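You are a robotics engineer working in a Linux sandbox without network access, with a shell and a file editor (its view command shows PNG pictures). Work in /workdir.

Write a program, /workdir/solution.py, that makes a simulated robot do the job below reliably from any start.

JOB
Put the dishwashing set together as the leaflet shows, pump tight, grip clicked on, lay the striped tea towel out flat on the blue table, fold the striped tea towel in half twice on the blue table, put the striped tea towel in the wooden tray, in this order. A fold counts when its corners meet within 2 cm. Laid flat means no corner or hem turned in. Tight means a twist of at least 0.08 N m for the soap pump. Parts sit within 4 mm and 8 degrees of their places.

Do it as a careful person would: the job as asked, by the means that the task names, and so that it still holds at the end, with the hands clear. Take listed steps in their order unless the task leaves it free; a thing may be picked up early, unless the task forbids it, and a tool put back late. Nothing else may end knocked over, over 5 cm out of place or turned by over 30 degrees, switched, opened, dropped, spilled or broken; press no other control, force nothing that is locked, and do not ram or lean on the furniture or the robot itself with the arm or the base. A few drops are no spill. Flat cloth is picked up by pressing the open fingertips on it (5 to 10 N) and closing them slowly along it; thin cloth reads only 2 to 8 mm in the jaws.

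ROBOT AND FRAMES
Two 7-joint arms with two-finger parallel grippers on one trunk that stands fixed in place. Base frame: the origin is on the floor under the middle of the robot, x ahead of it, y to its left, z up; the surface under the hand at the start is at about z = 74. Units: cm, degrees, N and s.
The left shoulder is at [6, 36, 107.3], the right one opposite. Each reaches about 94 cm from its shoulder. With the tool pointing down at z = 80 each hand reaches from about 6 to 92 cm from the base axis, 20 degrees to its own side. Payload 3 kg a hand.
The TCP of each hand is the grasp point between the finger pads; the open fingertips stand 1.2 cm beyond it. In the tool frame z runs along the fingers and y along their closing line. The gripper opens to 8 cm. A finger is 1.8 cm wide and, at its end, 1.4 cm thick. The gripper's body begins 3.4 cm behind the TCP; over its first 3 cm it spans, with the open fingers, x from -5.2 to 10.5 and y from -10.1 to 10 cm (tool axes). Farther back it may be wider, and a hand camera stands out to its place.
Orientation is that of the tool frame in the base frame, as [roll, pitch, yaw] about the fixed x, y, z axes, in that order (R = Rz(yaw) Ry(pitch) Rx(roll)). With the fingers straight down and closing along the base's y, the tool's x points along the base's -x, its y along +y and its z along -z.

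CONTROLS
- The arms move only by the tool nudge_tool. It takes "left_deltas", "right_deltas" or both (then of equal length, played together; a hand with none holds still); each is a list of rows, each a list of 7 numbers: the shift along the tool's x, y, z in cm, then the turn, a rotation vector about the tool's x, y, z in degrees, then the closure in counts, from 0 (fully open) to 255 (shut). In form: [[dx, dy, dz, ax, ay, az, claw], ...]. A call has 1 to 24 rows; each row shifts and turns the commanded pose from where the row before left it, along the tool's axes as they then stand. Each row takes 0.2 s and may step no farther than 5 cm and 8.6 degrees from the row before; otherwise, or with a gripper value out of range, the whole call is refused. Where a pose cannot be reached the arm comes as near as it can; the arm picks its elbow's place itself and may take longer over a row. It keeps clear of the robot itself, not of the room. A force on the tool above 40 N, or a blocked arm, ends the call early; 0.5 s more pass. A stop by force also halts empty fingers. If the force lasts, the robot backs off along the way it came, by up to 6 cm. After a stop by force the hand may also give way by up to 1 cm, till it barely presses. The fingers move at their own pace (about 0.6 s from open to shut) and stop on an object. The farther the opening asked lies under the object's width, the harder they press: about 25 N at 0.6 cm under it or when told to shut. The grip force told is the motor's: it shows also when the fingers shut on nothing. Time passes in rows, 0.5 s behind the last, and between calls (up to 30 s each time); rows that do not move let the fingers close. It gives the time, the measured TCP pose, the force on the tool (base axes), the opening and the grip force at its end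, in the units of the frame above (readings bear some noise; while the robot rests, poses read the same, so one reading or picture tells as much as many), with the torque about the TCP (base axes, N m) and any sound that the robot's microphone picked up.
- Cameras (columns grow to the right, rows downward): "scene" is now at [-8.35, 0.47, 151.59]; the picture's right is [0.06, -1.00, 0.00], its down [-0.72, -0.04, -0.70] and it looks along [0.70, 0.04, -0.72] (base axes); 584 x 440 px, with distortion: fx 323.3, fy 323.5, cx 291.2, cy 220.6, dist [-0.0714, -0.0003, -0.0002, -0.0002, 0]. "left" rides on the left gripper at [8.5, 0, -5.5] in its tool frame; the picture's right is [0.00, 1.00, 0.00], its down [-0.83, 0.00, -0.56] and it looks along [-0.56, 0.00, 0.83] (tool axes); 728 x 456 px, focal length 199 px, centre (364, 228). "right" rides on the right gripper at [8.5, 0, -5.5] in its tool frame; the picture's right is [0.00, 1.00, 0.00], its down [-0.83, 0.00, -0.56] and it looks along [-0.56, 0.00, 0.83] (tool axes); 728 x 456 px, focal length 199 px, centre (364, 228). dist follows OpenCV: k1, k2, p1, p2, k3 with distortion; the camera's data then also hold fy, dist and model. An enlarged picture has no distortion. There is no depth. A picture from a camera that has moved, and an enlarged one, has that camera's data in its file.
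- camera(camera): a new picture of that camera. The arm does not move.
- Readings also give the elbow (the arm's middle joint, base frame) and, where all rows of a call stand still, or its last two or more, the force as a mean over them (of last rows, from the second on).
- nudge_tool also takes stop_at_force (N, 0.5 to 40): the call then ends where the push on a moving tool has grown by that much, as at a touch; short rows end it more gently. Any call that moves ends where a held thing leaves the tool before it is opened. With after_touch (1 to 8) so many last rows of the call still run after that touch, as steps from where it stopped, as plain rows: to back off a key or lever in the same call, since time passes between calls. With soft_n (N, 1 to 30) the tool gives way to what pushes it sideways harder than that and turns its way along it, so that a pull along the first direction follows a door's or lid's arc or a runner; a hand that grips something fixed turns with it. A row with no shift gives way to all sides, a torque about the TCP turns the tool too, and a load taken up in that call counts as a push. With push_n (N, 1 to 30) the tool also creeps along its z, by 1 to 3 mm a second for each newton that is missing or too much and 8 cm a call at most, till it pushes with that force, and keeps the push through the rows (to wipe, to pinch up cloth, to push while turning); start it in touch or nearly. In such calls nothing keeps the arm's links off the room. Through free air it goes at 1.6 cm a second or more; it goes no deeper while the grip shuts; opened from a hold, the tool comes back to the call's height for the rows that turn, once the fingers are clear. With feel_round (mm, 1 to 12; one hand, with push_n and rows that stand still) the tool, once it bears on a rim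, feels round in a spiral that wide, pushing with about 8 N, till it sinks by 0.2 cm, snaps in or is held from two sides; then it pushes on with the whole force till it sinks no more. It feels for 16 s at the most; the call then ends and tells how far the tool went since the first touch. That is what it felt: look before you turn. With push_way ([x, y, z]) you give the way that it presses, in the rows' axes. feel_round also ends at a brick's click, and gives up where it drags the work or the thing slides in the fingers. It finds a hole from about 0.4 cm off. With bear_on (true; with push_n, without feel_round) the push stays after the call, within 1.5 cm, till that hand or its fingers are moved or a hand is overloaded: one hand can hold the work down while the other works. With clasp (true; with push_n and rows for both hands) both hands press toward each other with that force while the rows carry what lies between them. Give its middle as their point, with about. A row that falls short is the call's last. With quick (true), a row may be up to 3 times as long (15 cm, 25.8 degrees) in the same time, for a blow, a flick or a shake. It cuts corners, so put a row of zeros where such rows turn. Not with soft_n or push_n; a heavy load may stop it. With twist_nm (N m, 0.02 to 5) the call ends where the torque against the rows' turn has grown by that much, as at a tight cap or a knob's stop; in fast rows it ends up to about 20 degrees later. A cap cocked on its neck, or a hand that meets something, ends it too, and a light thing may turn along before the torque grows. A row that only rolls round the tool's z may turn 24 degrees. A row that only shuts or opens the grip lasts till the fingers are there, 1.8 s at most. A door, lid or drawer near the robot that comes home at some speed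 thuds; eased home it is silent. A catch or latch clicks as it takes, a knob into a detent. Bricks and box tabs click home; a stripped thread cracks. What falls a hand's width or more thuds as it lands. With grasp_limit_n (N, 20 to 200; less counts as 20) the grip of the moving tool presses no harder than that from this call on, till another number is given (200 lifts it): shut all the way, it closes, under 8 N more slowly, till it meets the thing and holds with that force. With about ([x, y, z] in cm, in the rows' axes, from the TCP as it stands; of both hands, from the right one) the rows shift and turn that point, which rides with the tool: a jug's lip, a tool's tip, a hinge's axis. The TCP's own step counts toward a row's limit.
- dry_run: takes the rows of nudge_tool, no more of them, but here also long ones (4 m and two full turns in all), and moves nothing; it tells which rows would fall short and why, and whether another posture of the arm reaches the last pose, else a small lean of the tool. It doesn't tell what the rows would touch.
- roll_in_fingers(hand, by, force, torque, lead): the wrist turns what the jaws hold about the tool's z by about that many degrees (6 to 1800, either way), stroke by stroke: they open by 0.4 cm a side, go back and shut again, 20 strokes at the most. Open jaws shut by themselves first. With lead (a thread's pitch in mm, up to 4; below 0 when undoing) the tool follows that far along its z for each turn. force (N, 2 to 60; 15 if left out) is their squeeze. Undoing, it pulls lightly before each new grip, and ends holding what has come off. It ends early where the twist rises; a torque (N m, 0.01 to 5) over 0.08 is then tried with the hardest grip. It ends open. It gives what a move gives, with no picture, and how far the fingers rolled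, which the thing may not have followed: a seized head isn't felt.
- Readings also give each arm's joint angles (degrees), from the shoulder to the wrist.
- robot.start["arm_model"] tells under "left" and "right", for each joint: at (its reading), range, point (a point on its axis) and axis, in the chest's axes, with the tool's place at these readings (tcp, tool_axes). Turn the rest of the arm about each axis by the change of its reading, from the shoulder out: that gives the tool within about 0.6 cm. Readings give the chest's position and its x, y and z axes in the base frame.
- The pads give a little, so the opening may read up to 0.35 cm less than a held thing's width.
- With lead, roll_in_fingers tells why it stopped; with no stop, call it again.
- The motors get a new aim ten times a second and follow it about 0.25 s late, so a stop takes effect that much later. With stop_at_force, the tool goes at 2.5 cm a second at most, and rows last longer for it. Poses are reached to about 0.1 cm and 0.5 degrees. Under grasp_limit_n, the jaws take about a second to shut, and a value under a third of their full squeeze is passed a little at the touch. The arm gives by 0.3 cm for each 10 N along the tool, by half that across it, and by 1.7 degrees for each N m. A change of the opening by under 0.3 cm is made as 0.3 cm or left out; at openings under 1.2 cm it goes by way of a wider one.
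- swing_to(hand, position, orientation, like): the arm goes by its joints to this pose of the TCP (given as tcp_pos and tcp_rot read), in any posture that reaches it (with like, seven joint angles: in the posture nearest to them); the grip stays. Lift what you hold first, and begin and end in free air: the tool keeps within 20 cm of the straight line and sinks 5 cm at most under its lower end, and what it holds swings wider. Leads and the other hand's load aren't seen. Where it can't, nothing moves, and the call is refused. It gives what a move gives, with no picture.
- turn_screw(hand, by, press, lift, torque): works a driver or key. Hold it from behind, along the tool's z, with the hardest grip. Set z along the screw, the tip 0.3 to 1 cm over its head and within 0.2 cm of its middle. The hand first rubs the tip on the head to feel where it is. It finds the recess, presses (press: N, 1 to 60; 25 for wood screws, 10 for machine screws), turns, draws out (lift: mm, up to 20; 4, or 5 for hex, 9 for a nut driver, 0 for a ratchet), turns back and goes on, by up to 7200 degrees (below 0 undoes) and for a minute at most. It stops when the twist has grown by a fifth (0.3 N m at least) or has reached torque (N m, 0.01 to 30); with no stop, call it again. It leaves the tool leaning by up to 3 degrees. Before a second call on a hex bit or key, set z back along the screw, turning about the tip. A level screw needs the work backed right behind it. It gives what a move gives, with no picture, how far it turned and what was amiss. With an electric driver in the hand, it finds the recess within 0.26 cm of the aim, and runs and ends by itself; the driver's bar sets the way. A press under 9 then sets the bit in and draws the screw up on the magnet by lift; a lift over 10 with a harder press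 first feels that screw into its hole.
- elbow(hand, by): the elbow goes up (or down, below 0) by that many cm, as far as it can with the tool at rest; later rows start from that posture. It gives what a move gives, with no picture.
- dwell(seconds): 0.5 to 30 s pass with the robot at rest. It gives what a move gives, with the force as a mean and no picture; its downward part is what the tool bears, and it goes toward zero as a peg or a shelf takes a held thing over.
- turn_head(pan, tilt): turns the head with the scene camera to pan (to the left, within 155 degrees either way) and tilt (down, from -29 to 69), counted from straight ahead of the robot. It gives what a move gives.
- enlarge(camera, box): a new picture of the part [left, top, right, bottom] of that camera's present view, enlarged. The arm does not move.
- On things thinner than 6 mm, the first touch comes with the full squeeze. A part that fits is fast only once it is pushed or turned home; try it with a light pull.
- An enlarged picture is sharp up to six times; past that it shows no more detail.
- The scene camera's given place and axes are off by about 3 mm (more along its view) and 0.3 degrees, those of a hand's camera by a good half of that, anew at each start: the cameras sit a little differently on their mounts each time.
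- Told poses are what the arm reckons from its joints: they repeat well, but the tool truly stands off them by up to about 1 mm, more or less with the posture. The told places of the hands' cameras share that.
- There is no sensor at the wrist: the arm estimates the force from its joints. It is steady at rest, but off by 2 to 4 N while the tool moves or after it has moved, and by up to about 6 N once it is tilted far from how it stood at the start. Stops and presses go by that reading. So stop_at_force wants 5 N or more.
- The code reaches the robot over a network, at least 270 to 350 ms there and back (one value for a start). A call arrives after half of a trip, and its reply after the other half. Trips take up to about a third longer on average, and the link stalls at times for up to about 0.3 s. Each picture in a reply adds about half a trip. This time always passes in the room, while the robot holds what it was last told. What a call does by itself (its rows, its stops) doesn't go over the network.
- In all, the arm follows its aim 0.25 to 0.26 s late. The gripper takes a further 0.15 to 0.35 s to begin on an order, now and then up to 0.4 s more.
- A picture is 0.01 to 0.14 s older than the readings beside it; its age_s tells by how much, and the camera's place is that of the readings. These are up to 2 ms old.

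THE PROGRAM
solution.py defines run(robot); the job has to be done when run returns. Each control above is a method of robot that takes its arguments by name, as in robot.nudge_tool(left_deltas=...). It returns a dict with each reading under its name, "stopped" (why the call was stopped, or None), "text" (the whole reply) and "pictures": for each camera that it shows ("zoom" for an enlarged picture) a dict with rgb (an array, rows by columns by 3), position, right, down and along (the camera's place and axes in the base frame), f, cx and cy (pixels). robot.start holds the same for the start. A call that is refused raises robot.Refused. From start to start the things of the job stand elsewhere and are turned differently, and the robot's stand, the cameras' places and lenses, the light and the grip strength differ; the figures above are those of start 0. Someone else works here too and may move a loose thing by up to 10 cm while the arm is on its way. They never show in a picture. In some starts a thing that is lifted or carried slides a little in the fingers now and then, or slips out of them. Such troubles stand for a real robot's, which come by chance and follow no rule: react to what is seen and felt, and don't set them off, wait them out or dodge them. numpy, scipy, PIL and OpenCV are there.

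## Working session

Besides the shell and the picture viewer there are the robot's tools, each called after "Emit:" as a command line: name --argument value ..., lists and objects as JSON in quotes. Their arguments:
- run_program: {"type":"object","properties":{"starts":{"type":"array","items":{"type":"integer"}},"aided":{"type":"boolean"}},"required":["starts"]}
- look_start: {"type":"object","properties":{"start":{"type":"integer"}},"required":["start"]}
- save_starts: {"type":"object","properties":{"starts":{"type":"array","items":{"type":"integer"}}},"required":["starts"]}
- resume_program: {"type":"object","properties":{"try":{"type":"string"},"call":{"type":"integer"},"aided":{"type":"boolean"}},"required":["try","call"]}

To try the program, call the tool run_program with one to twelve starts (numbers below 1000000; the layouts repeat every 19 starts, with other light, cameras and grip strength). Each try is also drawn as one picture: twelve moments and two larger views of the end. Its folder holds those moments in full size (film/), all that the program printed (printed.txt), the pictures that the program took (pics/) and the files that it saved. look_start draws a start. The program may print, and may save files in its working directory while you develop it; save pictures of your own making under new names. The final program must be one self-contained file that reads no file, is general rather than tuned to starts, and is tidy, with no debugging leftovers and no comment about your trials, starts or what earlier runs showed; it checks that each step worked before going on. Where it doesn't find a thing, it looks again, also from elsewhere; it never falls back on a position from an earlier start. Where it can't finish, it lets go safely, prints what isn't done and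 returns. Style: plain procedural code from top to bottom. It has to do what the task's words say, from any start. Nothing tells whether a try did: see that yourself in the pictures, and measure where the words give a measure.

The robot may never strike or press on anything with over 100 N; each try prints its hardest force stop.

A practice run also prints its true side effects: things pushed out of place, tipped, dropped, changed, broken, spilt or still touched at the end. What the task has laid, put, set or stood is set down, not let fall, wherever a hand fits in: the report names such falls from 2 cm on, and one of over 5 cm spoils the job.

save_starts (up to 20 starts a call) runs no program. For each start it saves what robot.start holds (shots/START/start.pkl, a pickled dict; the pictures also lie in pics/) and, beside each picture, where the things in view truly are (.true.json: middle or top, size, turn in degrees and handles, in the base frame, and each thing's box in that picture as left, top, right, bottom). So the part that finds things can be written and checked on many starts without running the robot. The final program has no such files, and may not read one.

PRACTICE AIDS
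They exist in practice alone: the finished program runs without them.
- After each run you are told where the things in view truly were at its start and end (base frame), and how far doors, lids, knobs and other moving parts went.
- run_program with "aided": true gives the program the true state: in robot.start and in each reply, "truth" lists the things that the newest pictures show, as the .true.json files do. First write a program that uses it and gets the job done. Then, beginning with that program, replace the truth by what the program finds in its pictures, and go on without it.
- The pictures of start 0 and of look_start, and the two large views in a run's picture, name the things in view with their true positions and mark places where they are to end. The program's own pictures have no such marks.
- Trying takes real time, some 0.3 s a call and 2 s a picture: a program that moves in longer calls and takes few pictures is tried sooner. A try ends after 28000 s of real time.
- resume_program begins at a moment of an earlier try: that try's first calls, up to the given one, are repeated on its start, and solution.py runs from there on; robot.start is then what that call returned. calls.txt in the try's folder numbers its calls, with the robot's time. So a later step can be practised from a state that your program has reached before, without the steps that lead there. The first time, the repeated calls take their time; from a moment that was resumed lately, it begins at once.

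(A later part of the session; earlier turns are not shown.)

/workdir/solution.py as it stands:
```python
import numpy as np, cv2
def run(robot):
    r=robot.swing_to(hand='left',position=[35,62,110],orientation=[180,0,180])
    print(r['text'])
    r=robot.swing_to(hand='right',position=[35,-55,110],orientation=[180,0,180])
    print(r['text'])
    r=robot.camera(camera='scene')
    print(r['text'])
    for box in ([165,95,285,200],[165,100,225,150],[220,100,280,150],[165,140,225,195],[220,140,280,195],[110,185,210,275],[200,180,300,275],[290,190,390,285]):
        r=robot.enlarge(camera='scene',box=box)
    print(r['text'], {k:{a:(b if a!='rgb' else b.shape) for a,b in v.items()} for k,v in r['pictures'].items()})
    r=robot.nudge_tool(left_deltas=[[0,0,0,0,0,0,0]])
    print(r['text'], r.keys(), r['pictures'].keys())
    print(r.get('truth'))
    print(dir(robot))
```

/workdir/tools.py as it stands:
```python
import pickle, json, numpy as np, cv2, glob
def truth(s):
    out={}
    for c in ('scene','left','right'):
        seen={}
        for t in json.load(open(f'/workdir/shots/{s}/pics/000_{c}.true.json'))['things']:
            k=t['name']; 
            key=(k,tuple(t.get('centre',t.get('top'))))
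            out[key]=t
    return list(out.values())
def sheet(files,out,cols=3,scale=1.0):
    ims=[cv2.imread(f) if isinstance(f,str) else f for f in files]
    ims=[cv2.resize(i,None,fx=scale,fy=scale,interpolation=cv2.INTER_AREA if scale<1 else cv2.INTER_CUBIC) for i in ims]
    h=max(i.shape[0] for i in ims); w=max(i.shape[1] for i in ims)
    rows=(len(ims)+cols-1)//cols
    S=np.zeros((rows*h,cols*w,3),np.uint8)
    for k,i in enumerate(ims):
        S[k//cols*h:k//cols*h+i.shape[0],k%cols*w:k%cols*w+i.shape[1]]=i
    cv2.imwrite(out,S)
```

Emit:
run_program --starts '[0]' --aided true

```text
start 0: the program ran to its end; ended at 12 s after 12 calls; force stops 0; side effects: none; picture: runs/002_start0/film.png
truly, at the start (base frame, cm): stoneware organizer middle [72.3, 38.9, 75.5], turned -86.0 degrees; drain insert middle [51.0, 18.2, 76.3], turned 153.0 degrees; scouring pad middle [46.0, 51.0, 76.5], turned -134.0 degrees; scouring pad middle [59.6, 36.7, 76.5], turned 12.0 degrees; amber soap bottle middle [70.3, 21.3, 79.1], turned 14.0 degrees; brush cup middle [46.0, -0.1, 75.4], turned 93.0 degrees; dish soap cake middle [51.3, 7.6, 74.6], turned 22.0 degrees; pot brush head middle [66.8, 8.9, 76.3], turned 142.0 degrees; soap pump middle [53.5, 52.7, 76.2], turned 91.0 degrees; pot brush grip middle [61.6, 27.3, 75.8], turned 153.0 degrees; striped tea towel middle [61.8, -8.9, 76.6], its own corners [[64.7, -10.4, 74.1], [75.6, -5.8, 75.5], [60.9, -2.7, 77.4], [51.1, -17.7, 74.1]], 18% lying open; blue table top [69.9, 5.0, 74.0], turned -90.0 degrees; tray top [60.0, -32.0, 74.5], turned -90.0 degrees; pump stand middle [57.1, 44.2, 78.2], turned -88.0 degrees; wooden tray middle [60.0, -32.0, 75.1], turned -90.0 degrees
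truly, at the end (base frame, cm): stoneware organizer middle [72.3, 38.9, 75.5], turned -86.0 degrees; drain insert middle [51.0, 18.2, 76.3], turned 153.0 degrees; scouring pad middle [46.0, 51.0, 76.5], turned -134.0 degrees; scouring pad middle [59.6, 36.7, 76.5], turned 12.0 degrees; amber soap bottle middle [70.3, 21.3, 79.1], turned 14.0 degrees; brush cup middle [46.0, -0.1, 75.4], turned 93.0 degrees; dish soap cake middle [51.3, 7.6, 74.6], turned 22.0 degrees; pot brush head middle [66.8, 8.9, 76.3], turned 142.0 degrees; soap pump middle [53.5, 52.7, 76.2], turned 91.0 degrees; pot brush grip middle [61.6, 27.3, 75.8], turned 153.0 degrees; striped tea towel middle [61.8, -8.9, 76.6], its own corners [[64.7, -10.4, 74.1], [75.6, -5.8, 75.5], [60.9, -2.7, 77.4], [51.1, -17.7, 74.1]], 18% lying open; blue table top [69.9, 5.0, 74.0], turned -90.0 degrees; tray top [60.0, -32.0, 74.5], turned -90.0 degrees; pump stand middle [57.1, 44.2, 78.2], turned -88.0 degrees
e tool's z of", 'chest position', 'chest axes', 'head pan, tilt', 'truth', 'pictures']) dict_keys([])
[{'name': 'stoneware organizer', 'centre': [72.3, 38.9, 75.5], 'size': [22.0, 8.4, 3.0], 'yaw': -86.0, 'tilt': 0, 'foot_top_z': [74.0, 77.0]}, {'name': 'drain insert', 'centre': [51.0, 18.2, 76.3], 'size': [7.0, 6.4, 4.6], 'yaw': 153.0, 'tilt': 0, 'foot_top_z': [74.0, 78.6]}, {'name': 'scouring pad', 'centre': [46.0, 51.0, 76.5], 'size': [6.4, 2.5, 5.0], 'yaw': -134.0, 'tilt': 0, 'foot_top_z': [74.0, 79.0]}, {'name': 'scouring pad', 'centre': [59.6, 36.7, 76.5], 'size': [6.4, 2.5, 5.0], 'yaw': 12.0, 'tilt': 0, 'foot_top_z': [74.0, 79.0]}, {'name': 'amber soap bottle', 'centre': [70.3, 21.3, 79.1], 'size': [4.8, 4.8, 10.2], 'yaw': 14.0, 'tilt': 0, 'foot_top_z': [74.0, 84.2]}, {'name': 'brush cup', 'centre':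 [46.0, -0.1, 75.4], 'size': [5.2, 5.2, 2.9], 'yaw': 93.0, 'tilt': 0, 'foot_top_z': [74.0, 76.9]}, {'name': 'dish soap cake', 'centre': [51.3, 7.6, 74.6], 'size': [4.2, 4.2, 1.2], 'yaw': 22.0, 'tilt': 0, 'foot_top_z': [74.0, 75.2]}, {'name': 'pot brush head', 'centre': [66.8, 8.9, 76.3], 'size': [4.2, 4.2, 4.6], 'yaw': 142.0, 'tilt': 0, 'foot_top_z': [74.0, 78.6]}, {'name': 'soap pump', 'centre': [53.5, 52.7, 76.2], 'size': [3.6, 5.4, 12.0], 'yaw': 91.0, 'tilt': 102, 'foot_top_z': [72.7, 79.7]}, {'name': 'pot brush grip', 'centre': [61.6, 27.3, 75.8], 'size': [3.6, 3.6, 3.7], 'yaw': 153.0, 'tilt': 0, 'foot_top_z': [74.0, 77.7]}, {'name': 'striped tea towel', 'centre': [61.8, -8.9, 76.6], 'corners': [[47.5, -16.6, 74.2], [75.6, -5.8, 75.5], [75.6, -5.8, 75.5], [51.0, -6.3, 77.6]], 'top_z': 81.6, 'own_corners': [[64.7, -10.4, 74.1], [75.6, -5.8, 75.5], [60.9, -2.7, 77.4], [51.1, -17.7, 74.1]], 'lies_open': 0.18}, {'name': 'blue table', 'top': [69.9, 5.0, 74.0], 'size': [118.0, 57.8], 'yaw': -90.0}, {'name': 'tray', 'top': [60.0, -32.0, 74.5], 'size': [21.0, 28.0], 'yaw': -90.0}, {'name': 'pump stand', 'centre': [57.1, 44.2, 78.2], 'size': [6.8, 7.2, 8.5], 'yaw': -88.0, 'tilt': 0, 'foot_top_z': [74.0, 82.5]}]
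['Refused', '__class__', '__delattr__', '__dict__', '__dir__', '__doc__', '__eq__', '__firstlineno__', '__format__', '__ge__', '__getattr__', '__getattribute__', '__getstate__', '__gt__', '__hash__', '__init__', '__init_subclass__', '__le__', '__lt__', '__module__', '__ne__', '__new__', '__reduce__', '__reduce_ex__', '__repr__', '__setattr__', '__sizeof__', '__static_attributes__', '__str__', '__subclasshook__', '__weakref__', '_answer', '_n', 'start']
```

```bash
cd /workdir; ls -R runs/002_start0; cat runs/002_start0/calls.txt; head -c 5000 runs/002_start0/printed.txt
```

```text
runs/002_start0:
calls.txt
film
film.png
pics
printed.txt
solution.py

runs/002_start0/film:
00_0s.png
01_0s.png
02_5s.png
03_5s.png
04_5s.png
05_6s.png
06_6s.png
07_12s.png
08_12s.png
09_12s.png
10_12s.png
11_12s.png

runs/002_start0/pics:
000_left.json
000_left.png
000_right.json
000_right.png
000_scene.json
000_scene.png
004_scene.json
004_scene.png
005_zoom.json
005_zoom.png
006_zoom.json
006_zoom.png
007_zoom.json
007_zoom.png
008_zoom.json
008_zoom.png
009_zoom.json
009_zoom.png
010_zoom.json
010_zoom.png
011_zoom.json
011_zoom.png
012_zoom.json
012_zoom.png
1 2.5 s swing_to
2 5.3 s swing_to
3 5.6 s camera
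4 6.2 s enlarge
5 6.7 s enlarge
6 7.2 s enlarge
7 7.8 s enlarge
8 8.4 s enlarge
9 8.9 s enlarge
10 9.5 s enlarge
11 10.2 s enlarge
12 12.2 s nudge_tool
t: 2.5
left_tcp_pos: [35.1, 61.91, 109.93]
left_tcp_rot: [-179.9, 0.1, -179.9]
left_contact_force: [0.0, 0.9, 0.4]
left_ft_torque: [-0.08, -0.21, -0.06]
left_grip_width: 8.01
left_gripper_force: 0.0
left_joint angles: [-13.7, -32.4, -24.9, 143.1, -14.0, 67.4, -29.5]
left_elbow: [-5.1, 36.91, 138.01]
right_tcp_pos: [65.29, -13.27, 103.78]
right_tcp_rot: [-180.0, 0.0, 180.0]
right_contact_force: [-1.7, -0.8, -0.1]
right_ft_torque: [0.08, -0.2, 0.06]
right_grip_width: 8.01
right_gripper_force: 0.1
right_joint angles: [16.4, 16.7, 5.1, 101.4, -1.6, 62.0, 22.1]
right_elbow: [21.99, -30.51, 135.21]
chest position: [-0.02, 0.02, 107.3]
chest axes: [[1.0, 0.0, 0.0001], [0.0, 1.0, 0.0], [-0.0001, 0.0, 1.0]]
head pan, tilt: [3.3, 45.8]
t: 5.3
left_tcp_pos: [35.09, 61.92, 109.96]
left_tcp_rot: [-179.9, 0.1, -179.9]
left_contact_force: [-1.0, 1.8, 1.7]
left_ft_torque: [-0.23, -0.28, -0.03]
left_grip_width: 8.01
left_gripper_force: 0.0
left_joint angles: [-13.7, -32.4, -24.9, 143.1, -14.0, 67.4, -29.5]
left_elbow: [-5.1, 36.91, 138.01]
right_tcp_pos: [34.95, -55.02, 110.03]
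right_tcp_rot: [-179.9, 0.1, 180.0]
right_contact_force: [-0.6, 0.8, 0.9]
right_ft_torque: [-0.07, 0.11, 0.02]
right_grip_width: 8.01
right_gripper_force: 0.1
right_joint angles: [-31.4, -38.0, -1.7, 149.8, -1.1, 68.0, -32.3]
right_elbow: [-5.2, -29.49, 137.31]
chest position: [-0.01, 0.02, 107.3]
chest axes: [[1.0, -0.0001, 0.0], [0.0001, 1.0, 0.0], [0.0, 0.0, 1.0]]
head pan, tilt: [3.3, 45.8]
taken
4.62 times; it has an f, cx and cy of its own {'zoom': {'position': array([ -8.35,   0.47, 151.59]), 'right': array([ 0.0581, -0.9983,  0.    ]), 'down': array([-0.7157, -0.0417, -0.6971]), 'along': array([ 0.696 ,  0.0405, -0.7169]), 'f': 1493.6, 'cx': 64.1, 'cy': 142.4, 'age_s': 0.083, 'rgb': (443, 584, 3)}}
t: 12.2
left_tcp_pos: [34.99, 62.03, 109.96]
left_tcp_rot: [-179.9, 0.1, -179.9]
left_contact_force: [0.0, 0.7, 1.4]
left_mean force: [-0.89, 1.55, 1.6]
left_ft_torque: [-0.11, -0.17, -0.01]
left_grip_width: 8.01
left_gripper_force: 0.1
left_joint angles: [-13.8, -32.5, -25.0, 143.2, -14.1, 67.4, -29.7]
left_elbow: [-5.2, 36.81, 137.99]
right_tcp_pos: [35.0, -55.0, 110.03]
right_tcp_rot: [-179.9, 0.1, 180.0]
right_contact_force: [-0.6, 0.6, 0.8]
right_mean force: [-0.59, 0.65, 0.78]
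right_ft_torque: [-0.07, 0.12, 0.01]
right_grip_width: 8.01
right_gripper_force: 0.0
right_joint angles: [-31.3, -37.9, -1.7, 149.7, -1.2, 68.1, -32.2]
right_elbow: [-5.1, -29.5, 137.28]
left joints allow a turn about the tool's z of: [220.0, -220.0]
chest position: [0.0, 0.02, 107.3]
chest axes: [[1.0, 0.0, 0.0], [0.0, 1.0, 0.0], [0.0, 0.0, 1.0]]
head pan, tilt: [3.3, 45.8] dict_keys(['stopped', 'text', 't', 'left_tcp_pos', 'left_tcp_rot', 'left_contact_force', 'left_mean force', 'left_ft_torque', 'left_grip_width', 'left_gripper_force', 'left_joint angles', 'left_elbow', 'right_tcp_pos', 'right_tcp_rot', 'right_contact_force', 'right_mean force', 'right_ft_torque', 'right_grip_width', 'right_gripper_force', 'right_joint angles', 'right_elbow', "left joints allow a turn about the tool's z of", 'chest position', 'chest axes', 'head pan, tilt', 'truth', 'pictures']) dict_keys([])
[{'name': 'stoneware organizer', 'centre': [72.3, 38.9, 75.5], 'size': [22.0, 8.4, 3.0], 'yaw': -86.0, 'tilt': 0, 'foot_top_z': [74.0, 77.0]}, {'name': 'drain insert', 'centre': [51.0, 18.2, 76.3], 'size': [7.0, 6.4, 4.6], 'yaw': 153.0, 'tilt': 0, 'foot_top_z': [74.0, 78.6]}, {'name': 'scouring pad', 'centre': [46.0, 51.0, 76.5], 'size': [6.4, 2.5, 5.0], 'yaw': -134.0, 'tilt': 0, 'foot_top_z': [74.0, 79.0]}, {'name': 'scouring pad', 'centre': [59.6, 36.7, 76.5], 'size': [6.4, 2.5, 5.0], 'yaw': 12.0, 'tilt': 0, 'foot_top_z': [74.0, 79.0]}, {'name': 'amber soap bottle', 'centre': [70.3, 21.3, 79.1], 'size': [4.8, 4.8, 10.2], 'yaw': 14.0, 'tilt': 0, 'foot_top_z': [74.0, 84.2]}, {'name': 'brush cup', 'centre': [46.0, -0.1, 75.4], 'size': [5.2, 5.2, 2.9], 'yaw': 93.0, 'tilt': 0, 'foot_top_z': [74.0, 76.9]}, {'name': 'dish soap cake', 'centre': [51.3, 7.6, 74.6], 'size': [4.2, 4.2, 1.2], 'yaw': 22.0, 'tilt':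 0, 'foot_top_z': [74.0, 75.2]}, {'name': 'pot brush head', 'centre': [66.8, 8.9, 76.3], 'size': [4.2, 4.2, 4.6], 'yaw': 142.0, 'tilt': 0, 'foot_top_z': [74.0, 78.6]}, {'name': 'soap pump', 'centre': [53.5, 52.7, 76.2], 'size': [3.6, 5.4, 12.0], 'yaw': 91.0, 'tilt': 102, 'foot_top_z': [72.7, 79.7]}, {'name': 'pot brush grip', 'centre': [61.6, 27.3, 75.8], 'size': [3.6, 3.6, 3.7], 'yaw': 153.0, 'tilt': 0, 'foot_top_z': [74.0, 77.7]}, {'name': 'striped tea towel', 'centre': [61.8, -8.9, 76.6], 'corners': [[47.5, -16.6, 74.2], [75.6, -5.8, 75.5], [75.6, -5.8, 75.5], [51.0, -6.3, 77.6]], 'top_z': 81.6, 'own_corners': [[64.7, -10.4, 74.1], [75.6, -5.8, 75.5], [60.9, -2.7, 77.4], [51.1, -17.7, 74.1]], 'lies_open': 0.18}, {'name': 'blue table', 'top': [69.9, 5.0, 74.0], 'size': [118.0, 57.8], 'yaw': -90.0}, {'name': 'tray', 'top': [60.0, -32.0, 74.5], 'size': [21.0, 28.0], 'yaw': -90.0}, {'name': 'pump st
```

View /workdir/runs/002_start0/film.png

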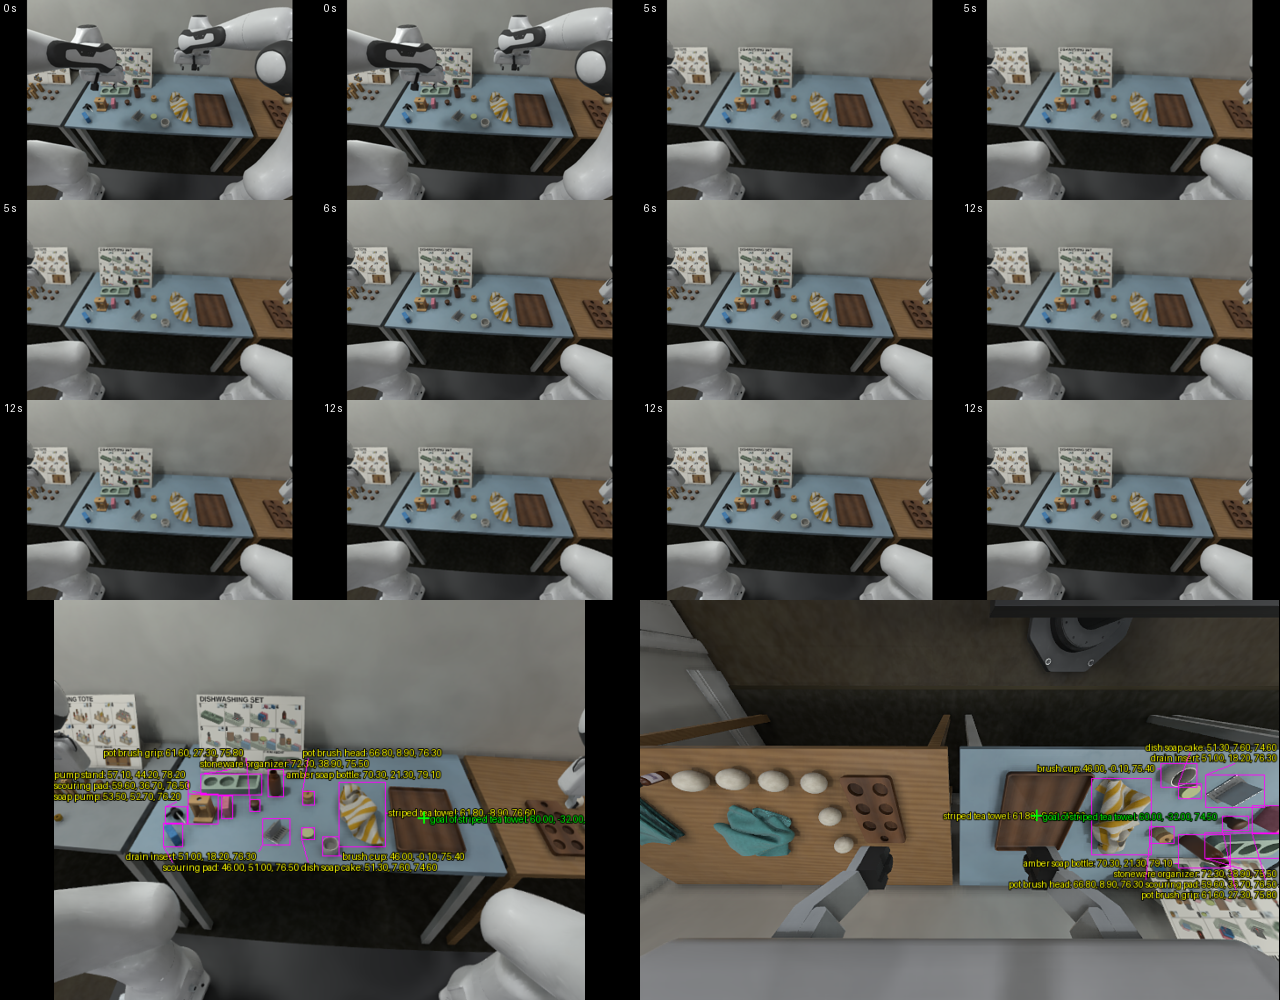

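```bash
cd /workdir; python3 -c "
from tools import *
sheet([f'runs/002_start0/pics/{i:03d}_zoom.png' for i in (6,7,8,9)],'v.png',2,1.4)
sheet([f'runs/002_start0/pics/{i:03d}_zoom.png' for i in (5,10,11,12)],'v2.png',2,1.4)
"
```

```text
(no output)
```

View /workdir/v.png

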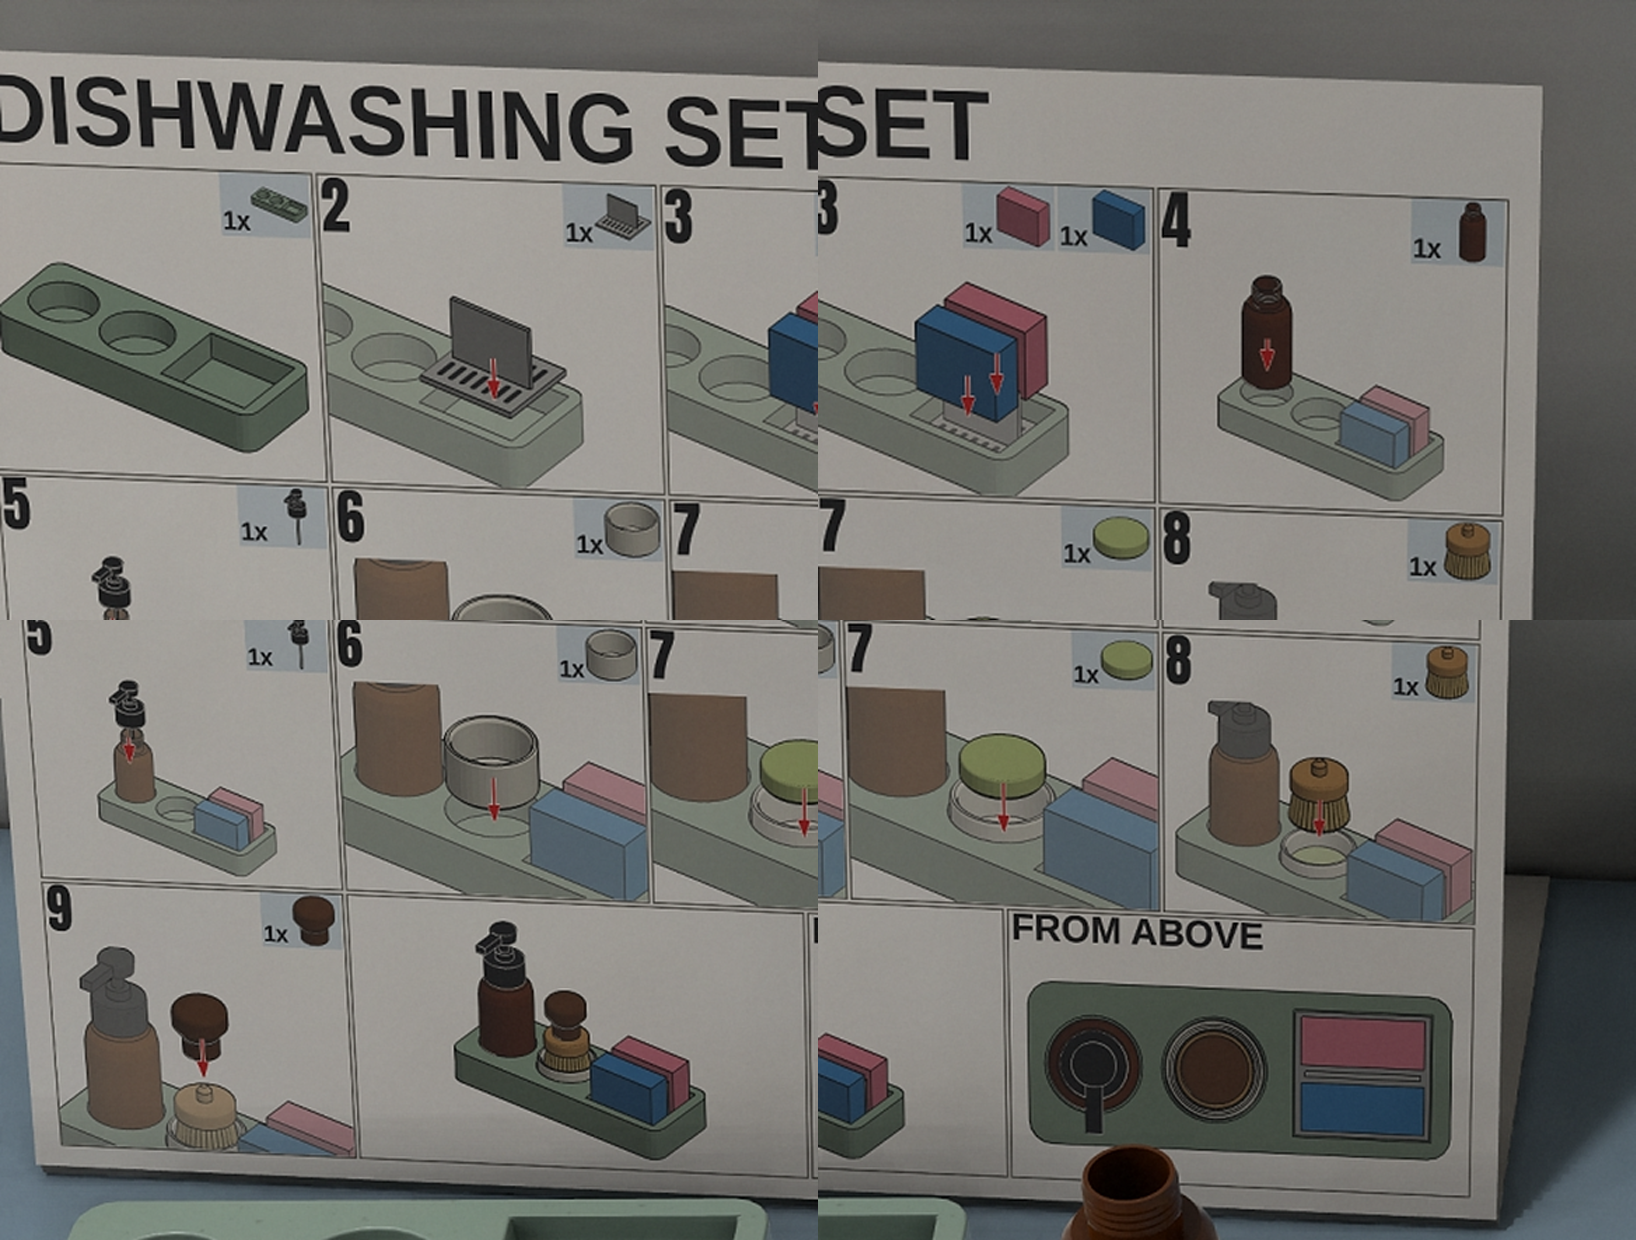

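View /workdir/v2.png

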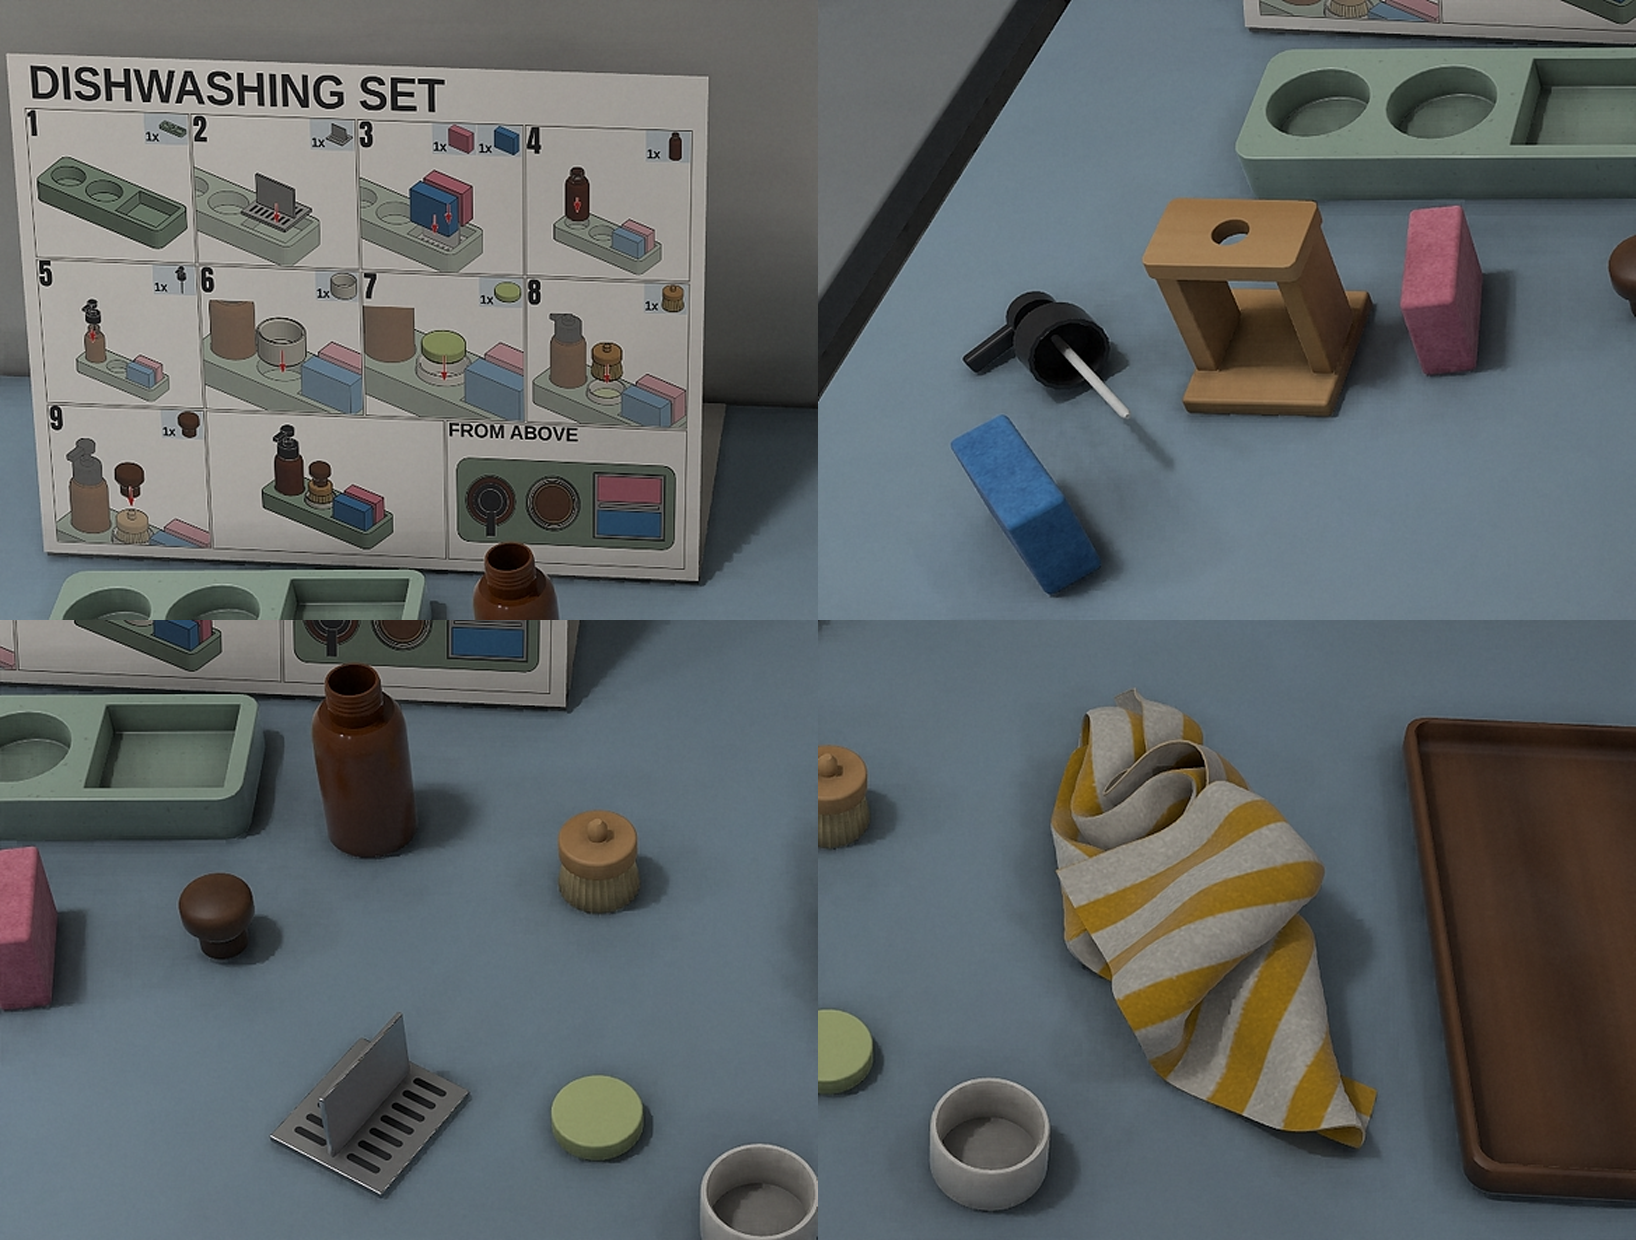

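```bash
mkdir -p /workdir/dev && cd /workdir
cat > dev/lib0.py <<'E'
import numpy as np, cv2, pickle, time
from scipy.spatial.transform import Rotation as Rot
robot=None; last=None; closure={'left':0,'right':0}
def rpy(a): return Rot.from_euler('xyz',a,degrees=True).as_matrix()
def rv(a): return Rot.from_rotvec(np.asarray(a,float),degrees=True).as_matrix()
def down(yaw=0,tilt=0,side=0):
    return rv([0,0,yaw])@rpy([180,0,180])@rv([0,tilt,0])@rv([side,0,0])
def pose(h): return np.array(last[h+'_tcp_pos'],float),rpy(last[h+'_tcp_rot'])
def call(name,**k):
    global last
    r=getattr(robot,name)(**k)
    if 'left_tcp_pos' in r: last=r
    return r
def rows_to(p,R,q,S,c,n=None,step=4.5,turn=8):
    a=Rot.from_matrix(R.T@S).as_rotvec(degrees=True)
    n=n or max(1,int(np.ceil(max(np.linalg.norm(q-p)/step,np.linalg.norm(a)/turn))))
    out=[]
    for i in range(n):
        Ri=R@rv(a*i/n)
        out.append([*map(float,Ri.T@(q-p)/n),*map(float,a/n),int(c)])
    return out
def send(rows,**k):
    n=len(next(iter(rows.values())))
    for i in range(0,n,24):
        r=call('nudge_tool',**{h+'_deltas':v[i:i+24] for h,v in rows.items()},**k)
        if r['stopped']: print('STOPPED',r['stopped']); break
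    return r
def move(h,q,S=None,c=None,step=4.5,turn=8,**k):
    p,R=pose(h)
    if c is not None: closure[h]=c
    return send({h:rows_to(p,R,np.array(q,float),R if S is None else S,closure[h],step=step,turn=turn)},**k)
def move2(goals,step=4.5,turn=8,**k):
    g={h:(*pose(h),np.array(q,float),pose(h)[1] if S is None else S) for h,(q,S) in goals.items()}
    n=max(len(rows_to(*v,0,step=step,turn=turn)) for v in g.values())
    return send({h:rows_to(*v,closure[h],n=n) for h,v in g.items()},**k)
def grip(h,w,**k):
    closure[h]=int(round(np.clip(255*(1-w/8),0,255)))
    return send({h:[[0,0,0,0,0,0,closure[h]]]},**k)
def swing(h,q,S,**k):
    return call('swing_to',hand=h,position=[float(x) for x in q],orientation=[float(x) for x in Rot.from_matrix(S).as_euler('xyz',degrees=True)],**k)
def show(h,tag=''):
    print(tag,'t',last['t'],h,last[h+'_tcp_pos'],last[h+'_tcp_rot'],'F',last[h+'_contact_force'],'T',last[h+'_ft_torque'],'w',last[h+'_grip_width'],last[h+'_gripper_force'],'q',last[h+'_joint angles'],last['stopped'] or '',[l for l in last['text'].split('\n') if 'sound' in l or 'heard' in l])
def thing(name,r=None):
    return [t for t in (r or last)['truth'] if t['name']==name]
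def snap(cam): return robot.camera(camera=cam)['pictures'][cam]
def zoom(cam,box): return robot.enlarge(camera=cam,box=[int(b) for b in box])['pictures']['zoom']
def camof(h):
    p,R=pose(h)
    return dict(position=p+R@[8.5,0,-5.5],right=R@[0,1,0],down=R@[-.827,0,-.562],along=R@[-.562,0,.827],f=198.9,cx=364,cy=228)
def proj(c,P):
    d=np.asarray(P,float)-c['position']
    z=d@c['along']; x=d@c['right']/z; y=d@c['down']/z
    if 'dist' in c:
        r2=x*x+y*y; s=1+c['dist'][0]*r2+c['dist'][1]*r2*r2; x=x*s; y=y*s
    return np.stack([c['cx']+c['f']*x,c['cy']+c.get('fy',c['f'])*y],-1)
def zoom_at(cam,P,rad):
    c=camof(cam) if cam!='scene' else scene_cam
    W,H=(728,456) if cam!='scene' else (584,440)
    u,v=proj(c,P); z=(np.array(P)-c['position'])@c['along']
    hh=min(max(c['f']*rad/z,H/12),H/2); hw=hh*W/H
    u=np.clip(u,hw,W-hw); v=np.clip(v,hh,H-hh)
    return zoom(cam,[u-hw,v-hh,u+hw,v+hh])
def begin(r):
    global robot,last,scene_cam
    robot=r; last=r.start
    for h in closure: closure[h]=int(round(255*(1-last[h+'_grip_width']/8.01))) if last[h+'_gripper_force']<5 else 255
    if 'scene' in last.get('pictures',{}): scene_cam=last['pictures']['scene']
E
cat > dev/e1.py <<'E'
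def run(r):
    begin(r)
    T={ (t['name'],i):t for i,t in enumerate(r.start['truth'])}
    move2({'left':([45,22,112],down(0)),'right':([45,-18,112],down(0))})
    # look at the right hand from several sides
    move('left',[45,12,112],down(-90,60)); show('left')
    for yaw in (0,90,180):
        move('right',[45,-18,112],down(yaw if yaw<180 else 179)); show('right')
        snap('left'); zoom_at('left',[45,-18,117],14)
    move('right',[45,-18,112],down(90))
    move('right',[45,-18,112],down(0))
    move('right',[45,-18,112],down(90,45)); snap('left'); zoom_at('left',pose('right')[0],14)
    move('right',[35,-50,112],down(0))
    move('left',[45,22,105],down(0))
    for k,t in T.items():
        if 'centre' not in t or 'tray' in k[0] or 'leaflet' in k[0] or 'towel' in k[0]: continue
        c=np.array(t['centre'])
        move('left',[c[0],c[1],91],down(0)); show('left',k[0])
        zoom_at('left',c,max(t['size'])*0.6)
        move('left',[c[0]-9,c[1],91],down(0,-20))
        zoom_at('left',c,max(t['size'])*0.6)
E
cat dev/lib0.py dev/e1.py > solution.py
```

```text
(no output)
```

Emit:
run_program --starts '[0]' --aided true

```text
start 0: the program ran to its end; ended at 96 s after 62 calls; force stops 0; side effects: none; picture: runs/003_start0/film.png
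truly, at the start (base frame, cm): stoneware organizer middle [72.3, 38.9, 75.5], turned -86.0 degrees; drain insert middle [51.0, 18.2, 76.3], turned 153.0 degrees; scouring pad middle [46.0, 51.0, 76.5], turned -134.0 degrees; scouring pad middle [59.6, 36.7, 76.5], turned 12.0 degrees; amber soap bottle middle [70.3, 21.3, 79.1], turned 14.0 degrees; brush cup middle [46.0, -0.1, 75.4], turned 93.0 degrees; dish soap cake middle [51.3, 7.6, 74.6], turned 22.0 degrees; pot brush head middle [66.8, 8.9, 76.3], turned 142.0 degrees; soap pump middle [53.5, 52.7, 76.2], turned 91.0 degrees; pot brush grip middle [61.6, 27.3, 75.8], turned 153.0 degrees; striped tea towel middle [61.8, -8.9, 76.6], its own corners [[64.7, -10.4, 74.1], [75.6, -5.8, 75.5], [60.9, -2.7, 77.4], [51.1, -17.7, 74.1]], 18% lying open; blue table top [69.9, 5.0, 74.0], turned -90.0 degrees; tray top [60.0, -32.0, 74.5], turned -90.0 degrees; pump stand middle [57.1, 44.2, 78.2], turned -88.0 degrees; wooden tray middle [60.0, -32.0, 75.1], turned -90.0 degrees
truly, at the end (base frame, cm): stoneware organizer middle [72.3, 38.9, 75.5], turned -86.0 degrees; drain insert middle [51.0, 18.2, 76.3], turned 153.0 degrees; scouring pad middle [46.0, 51.0, 76.5], turned -134.0 degrees; scouring pad middle [59.6, 36.7, 76.5], turned 12.0 degrees; amber soap bottle middle [70.3, 21.3, 79.1], turned 14.0 degrees; brush cup middle [46.0, -0.1, 75.4], turned 93.0 degrees; dish soap cake middle [51.3, 7.6, 74.6], turned 22.0 degrees; pot brush head middle [66.8, 8.9, 76.3], turned 142.0 degrees; soap pump middle [53.5, 52.7, 76.2], turned 91.0 degrees; pot brush grip middle [61.6, 27.3, 75.8], turned 153.0 degrees; striped tea towel middle [61.8, -8.9, 76.6], its own corners [[64.7, -10.4, 74.1], [75.6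, -5.8, 75.5], [60.9, -2.7, 77.4], [51.1, -17.7, 74.1]], 18% lying open; blue table top [69.9, 5.0, 74.0], turned -90.0 degrees; tray top [60.0, -32.0, 74.5], turned -90.0 degrees; pump stand middle [57.1, 44.2, 78.2], turned -88.0 degrees; leaflet middle [89.7, 33.0, 87.3], turned -90.0 degrees
1.9] T [-0.12, 0.08, -0.13] w 8.01 0.1 q [20.7, 6.5, 25.2, 107.1, -32.1, 111.0, -26.1]  []
 t 8.5 right [44.88, -18.14, 112.04] [-180.0, 0.0, 179.9] F [-0.6, -1.7, 0.8] T [0.19, 0.08, -0.01] w 8.01 0.1 q [17.4, -23.0, 6.4, 135.1, 2.7, 67.8, 22.4]  []
 t 13.1 right [45.07, -17.98, 112.03] [180.0, -0.1, -89.8] F [-0.5, -0.5, -0.8] T [0.04, 0.07, 0.05] w 8.01 0.1 q [30.9, -22.5, -5.5, 134.7, -2.3, 67.8, -63.5]  []
 t 16.7 right [44.98, -18.01, 112.07] [179.9, -0.1, -40.3] F [-1.9, 0.1, -0.2] T [0.03, -0.11, -0.1] w 8.01 0.1 q [38.3, -23.2, -12.0, 134.8, -5.2, 68.0, -110.5]  []
stoneware organizer t 35.3 left [72.34, 38.77, 91.05] [179.8, 0.3, 179.9] F [-1.4, 1.5, 0.7] T [-0.15, -0.32, -0.1] w 8.01 0.0 q [-3.3, 30.2, 1.0, 100.5, -1.0, 49.1, -1.9]  []
drain insert t 41.6 left [51.03, 18.29, 90.96] [180.0, 0.0, -179.7] F [-1.6, 0.3, -0.8] T [0.0, -0.34, 0.0] w 8.01 0.1 q [12.6, 4.4, 8.8, 140.3, -1.2, 35.4, 22.6]  []
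scouring pad t 47.6 left [45.96, 51.0, 90.88] [-179.7, 0.1, 180.0] F [-1.6, 1.5, 1.4] T [0.01, -0.31, -0.08] w 8.01 0.1 q [10.3, -4.5, -31.5, 151.0, -3.7, 32.9, -18.0]  []
scouring pad t 54.4 left [59.76, 36.69, 91.03] [180.0, -0.3, 180.0] F [-1.8, 1.7, 1.3] T [-0.18, -0.26, -0.06] w 8.01 0.1 q [-55.5, 21.0, 55.0, 128.2, -25.6, 42.6, 17.1]  []
amber soap bottle t 60.0 left [70.25, 21.19, 90.94] [179.7, -0.4, -179.9] F [-1.9, 0.7, 1.3] T [-0.1, -0.39, -0.07] w 8.01 0.1 q [-127.4, -40.4, 133.4, 99.3, 34.3, 56.1, -7.2]  []
brush cup t 65.5 left [46.1, -0.06, 91.02] [179.6, -0.4, 180.0] F [0.0, 0.5, 1.0] T [-0.05, -0.14, -0.09] w 8.01 0.1 q [-79.0, -24.1, 120.5, 127.4, 30.1, 44.6, 21.1]  []
dish soap cake t 70.8 left [51.18, 7.57, 90.99] [179.9, -0.1, 179.7] F [-1.7, 1.1, 1.5] T [-0.12, -0.3, -0.06] w 8.01 0.1 q [-89.7, -21.6, 121.8, 129.1, 27.4, 42.6, 12.8]  []
pot brush head t 75.6 left [66.84, 8.86, 90.85] [179.8, -0.2, 179.7] F [-0.4, 1.0, 1.3] T [-0.11, -0.19, -0.01] w 8.01 0.0 q [-119.1, -40.0, 136.4, 98.0, 32.3, 55.6, 4.7]  []
soap pump t 82.0 left [53.4, 52.69, 91.07] [-179.9, 0.0, -179.8] F [-1.1, -0.4, 0.7] T [0.16, -0.27, -0.09] w 8.01 0.1 q [-133.3, -17.0, 114.9, 135.6, 24.5, 39.7, -36.6]  []
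pot brush grip t 87.8 left [61.57, 27.51, 91.13] [-179.6, 0.0, -179.9] F [-0.3, 1.3, -1.1] T [-0.24, -0.22, -0.07] w 8.01 0.2 q [-124.1, -22.5, 131.9, 123.4, 24.9, 43.8, -8.4]  []
pump stand t 93.2 left [57.05, 44.22, 91.03] [-179.6, 0.0, -179.8] F [-1.2, 1.2, 1.5] T [-0.18, -0.26, -0.06] w 8.01 0.1 q [-129.6, -17.9, 120.9, 132.7, 24.4, 40.6, -26.2]  []
```

```bash
cd /workdir; ls runs runs/003*/pics | grep -v json | tr '\n' ' '; cat runs/003*/printed.txt | cut -c1-220
```

```text
runs: 002_start0 003_start0  runs/003_start0/pics: 000_left.png 000_right.png 000_scene.png 005_left.png 006_zoom.png 009_left.png 010_zoom.png 012_left.png 013_zoom.png 019_left.png 020_zoom.png 025_zoom.png 028_zoom.png 030_zoom.png 033_zoom.png 035_zoom.png 038_zoom.png 040_zoom.png 043_zoom.png 045_zoom.png 048_zoom.png 050_zoom.png 053_zoom.png 055_zoom.png 058_zoom.png 060_zoom.png 063_zoom.png 065_zoom.png 068_zoom.png 070_zoom.png 073_zoom.png 075_zoom.png 077_zoom.png  t 6.7 left [44.95, 13.48, 112.01] [169.4, -51.6, 111.6] F [-0.6, -1.1, 1.9] T [-0.12, 0.08, -0.13] w 8.01 0.1 q [20.7, 6.5, 25.2, 107.1, -32.1, 111.0, -26.1]  []
 t 8.5 right [44.88, -18.14, 112.04] [-180.0, 0.0, 179.9] F [-0.6, -1.7, 0.8] T [0.19, 0.08, -0.01] w 8.01 0.1 q [17.4, -23.0, 6.4, 135.1, 2.7, 67.8, 22.4]  []
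 t 13.1 right [45.07, -17.98, 112.03] [180.0, -0.1, -89.8] F [-0.5, -0.5, -0.8] T [0.04, 0.07, 0.05] w 8.01 0.1 q [30.9, -22.5, -5.5, 134.7, -2.3, 67.8, -63.5]  []
 t 16.7 right [44.98, -18.01, 112.07] [179.9, -0.1, -40.3] F [-1.9, 0.1, -0.2] T [0.03, -0.11, -0.1] w 8.01 0.1 q [38.3, -23.2, -12.0, 134.8, -5.2, 68.0, -110.5]  []
stoneware organizer t 35.3 left [72.34, 38.77, 91.05] [179.8, 0.3, 179.9] F [-1.4, 1.5, 0.7] T [-0.15, -0.32, -0.1] w 8.01 0.0 q [-3.3, 30.2, 1.0, 100.5, -1.0, 49.1, -1.9]  []
drain insert t 41.6 left [51.03, 18.29, 90.96] [180.0, 0.0, -179.7] F [-1.6, 0.3, -0.8] T [0.0, -0.34, 0.0] w 8.01 0.1 q [12.6, 4.4, 8.8, 140.3, -1.2, 35.4, 22.6]  []
scouring pad t 47.6 left [45.96, 51.0, 90.88] [-179.7, 0.1, 180.0] F [-1.6, 1.5, 1.4] T [0.01, -0.31, -0.08] w 8.01 0.1 q [10.3, -4.5, -31.5, 151.0, -3.7, 32.9, -18.0]  []
scouring pad t 54.4 left [59.76, 36.69, 91.03] [180.0, -0.3, 180.0] F [-1.8, 1.7, 1.3] T [-0.18, -0.26, -0.06] w 8.01 0.1 q [-55.5, 21.0, 55.0, 128.2, -25.6, 42.6, 17.1]  []
amber soap bottle t 60.0 left [70.25, 21.19, 90.94] [179.7, -0.4, -179.9] F [-1.9, 0.7, 1.3] T [-0.1, -0.39, -0.07] w 8.01 0.1 q [-127.4, -40.4, 133.4, 99.3, 34.3, 56.1, -7.2]  []
brush cup t 65.5 left [46.1, -0.06, 91.02] [179.6, -0.4, 180.0] F [0.0, 0.5, 1.0] T [-0.05, -0.14, -0.09] w 8.01 0.1 q [-79.0, -24.1, 120.5, 127.4, 30.1, 44.6, 21.1]  []
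dish soap cake t 70.8 left [51.18, 7.57, 90.99] [179.9, -0.1, 179.7] F [-1.7, 1.1, 1.5] T [-0.12, -0.3, -0.06] w 8.01 0.1 q [-89.7, -21.6, 121.8, 129.1, 27.4, 42.6, 12.8]  []
pot brush head t 75.6 left [66.84, 8.86, 90.85] [179.8, -0.2, 179.7] F [-0.4, 1.0, 1.3] T [-0.11, -0.19, -0.01] w 8.01 0.0 q [-119.1, -40.0, 136.4, 98.0, 32.3, 55.6, 4.7]  []
soap pump t 82.0 left [53.4, 52.69, 91.07] [-179.9, 0.0, -179.8] F [-1.1, -0.4, 0.7] T [0.16, -0.27, -0.09] w 8.01 0.1 q [-133.3, -17.0, 114.9, 135.6, 24.5, 39.7, -36.6]  []
pot brush grip t 87.8 left [61.57, 27.51, 91.13] [-179.6, 0.0, -179.9] F [-0.3, 1.3, -1.1] T [-0.24, -0.22, -0.07] w 8.01 0.2 q [-124.1, -22.5, 131.9, 123.4, 24.9, 43.8, -8.4]  []
pump stand t 93.2 left [57.05, 44.22, 91.03] [-179.6, 0.0, -179.8] F [-1.2, 1.2, 1.5] T [-0.18, -0.26, -0.06] w 8.01 0.1 q [-129.6, -17.9, 120.9, 132.7, 24.4, 40.6, -26.2]  []
```

```bash
cd /workdir; python3 -c "
from tools import *
d='runs/003_start0/pics/'
sheet([d+f for f in ('005_left.png','006_zoom.png','010_zoom.png','013_zoom.png','019_left.png','020_zoom.png')],'v.png',2,1)
"
```

```text
(no output)
```

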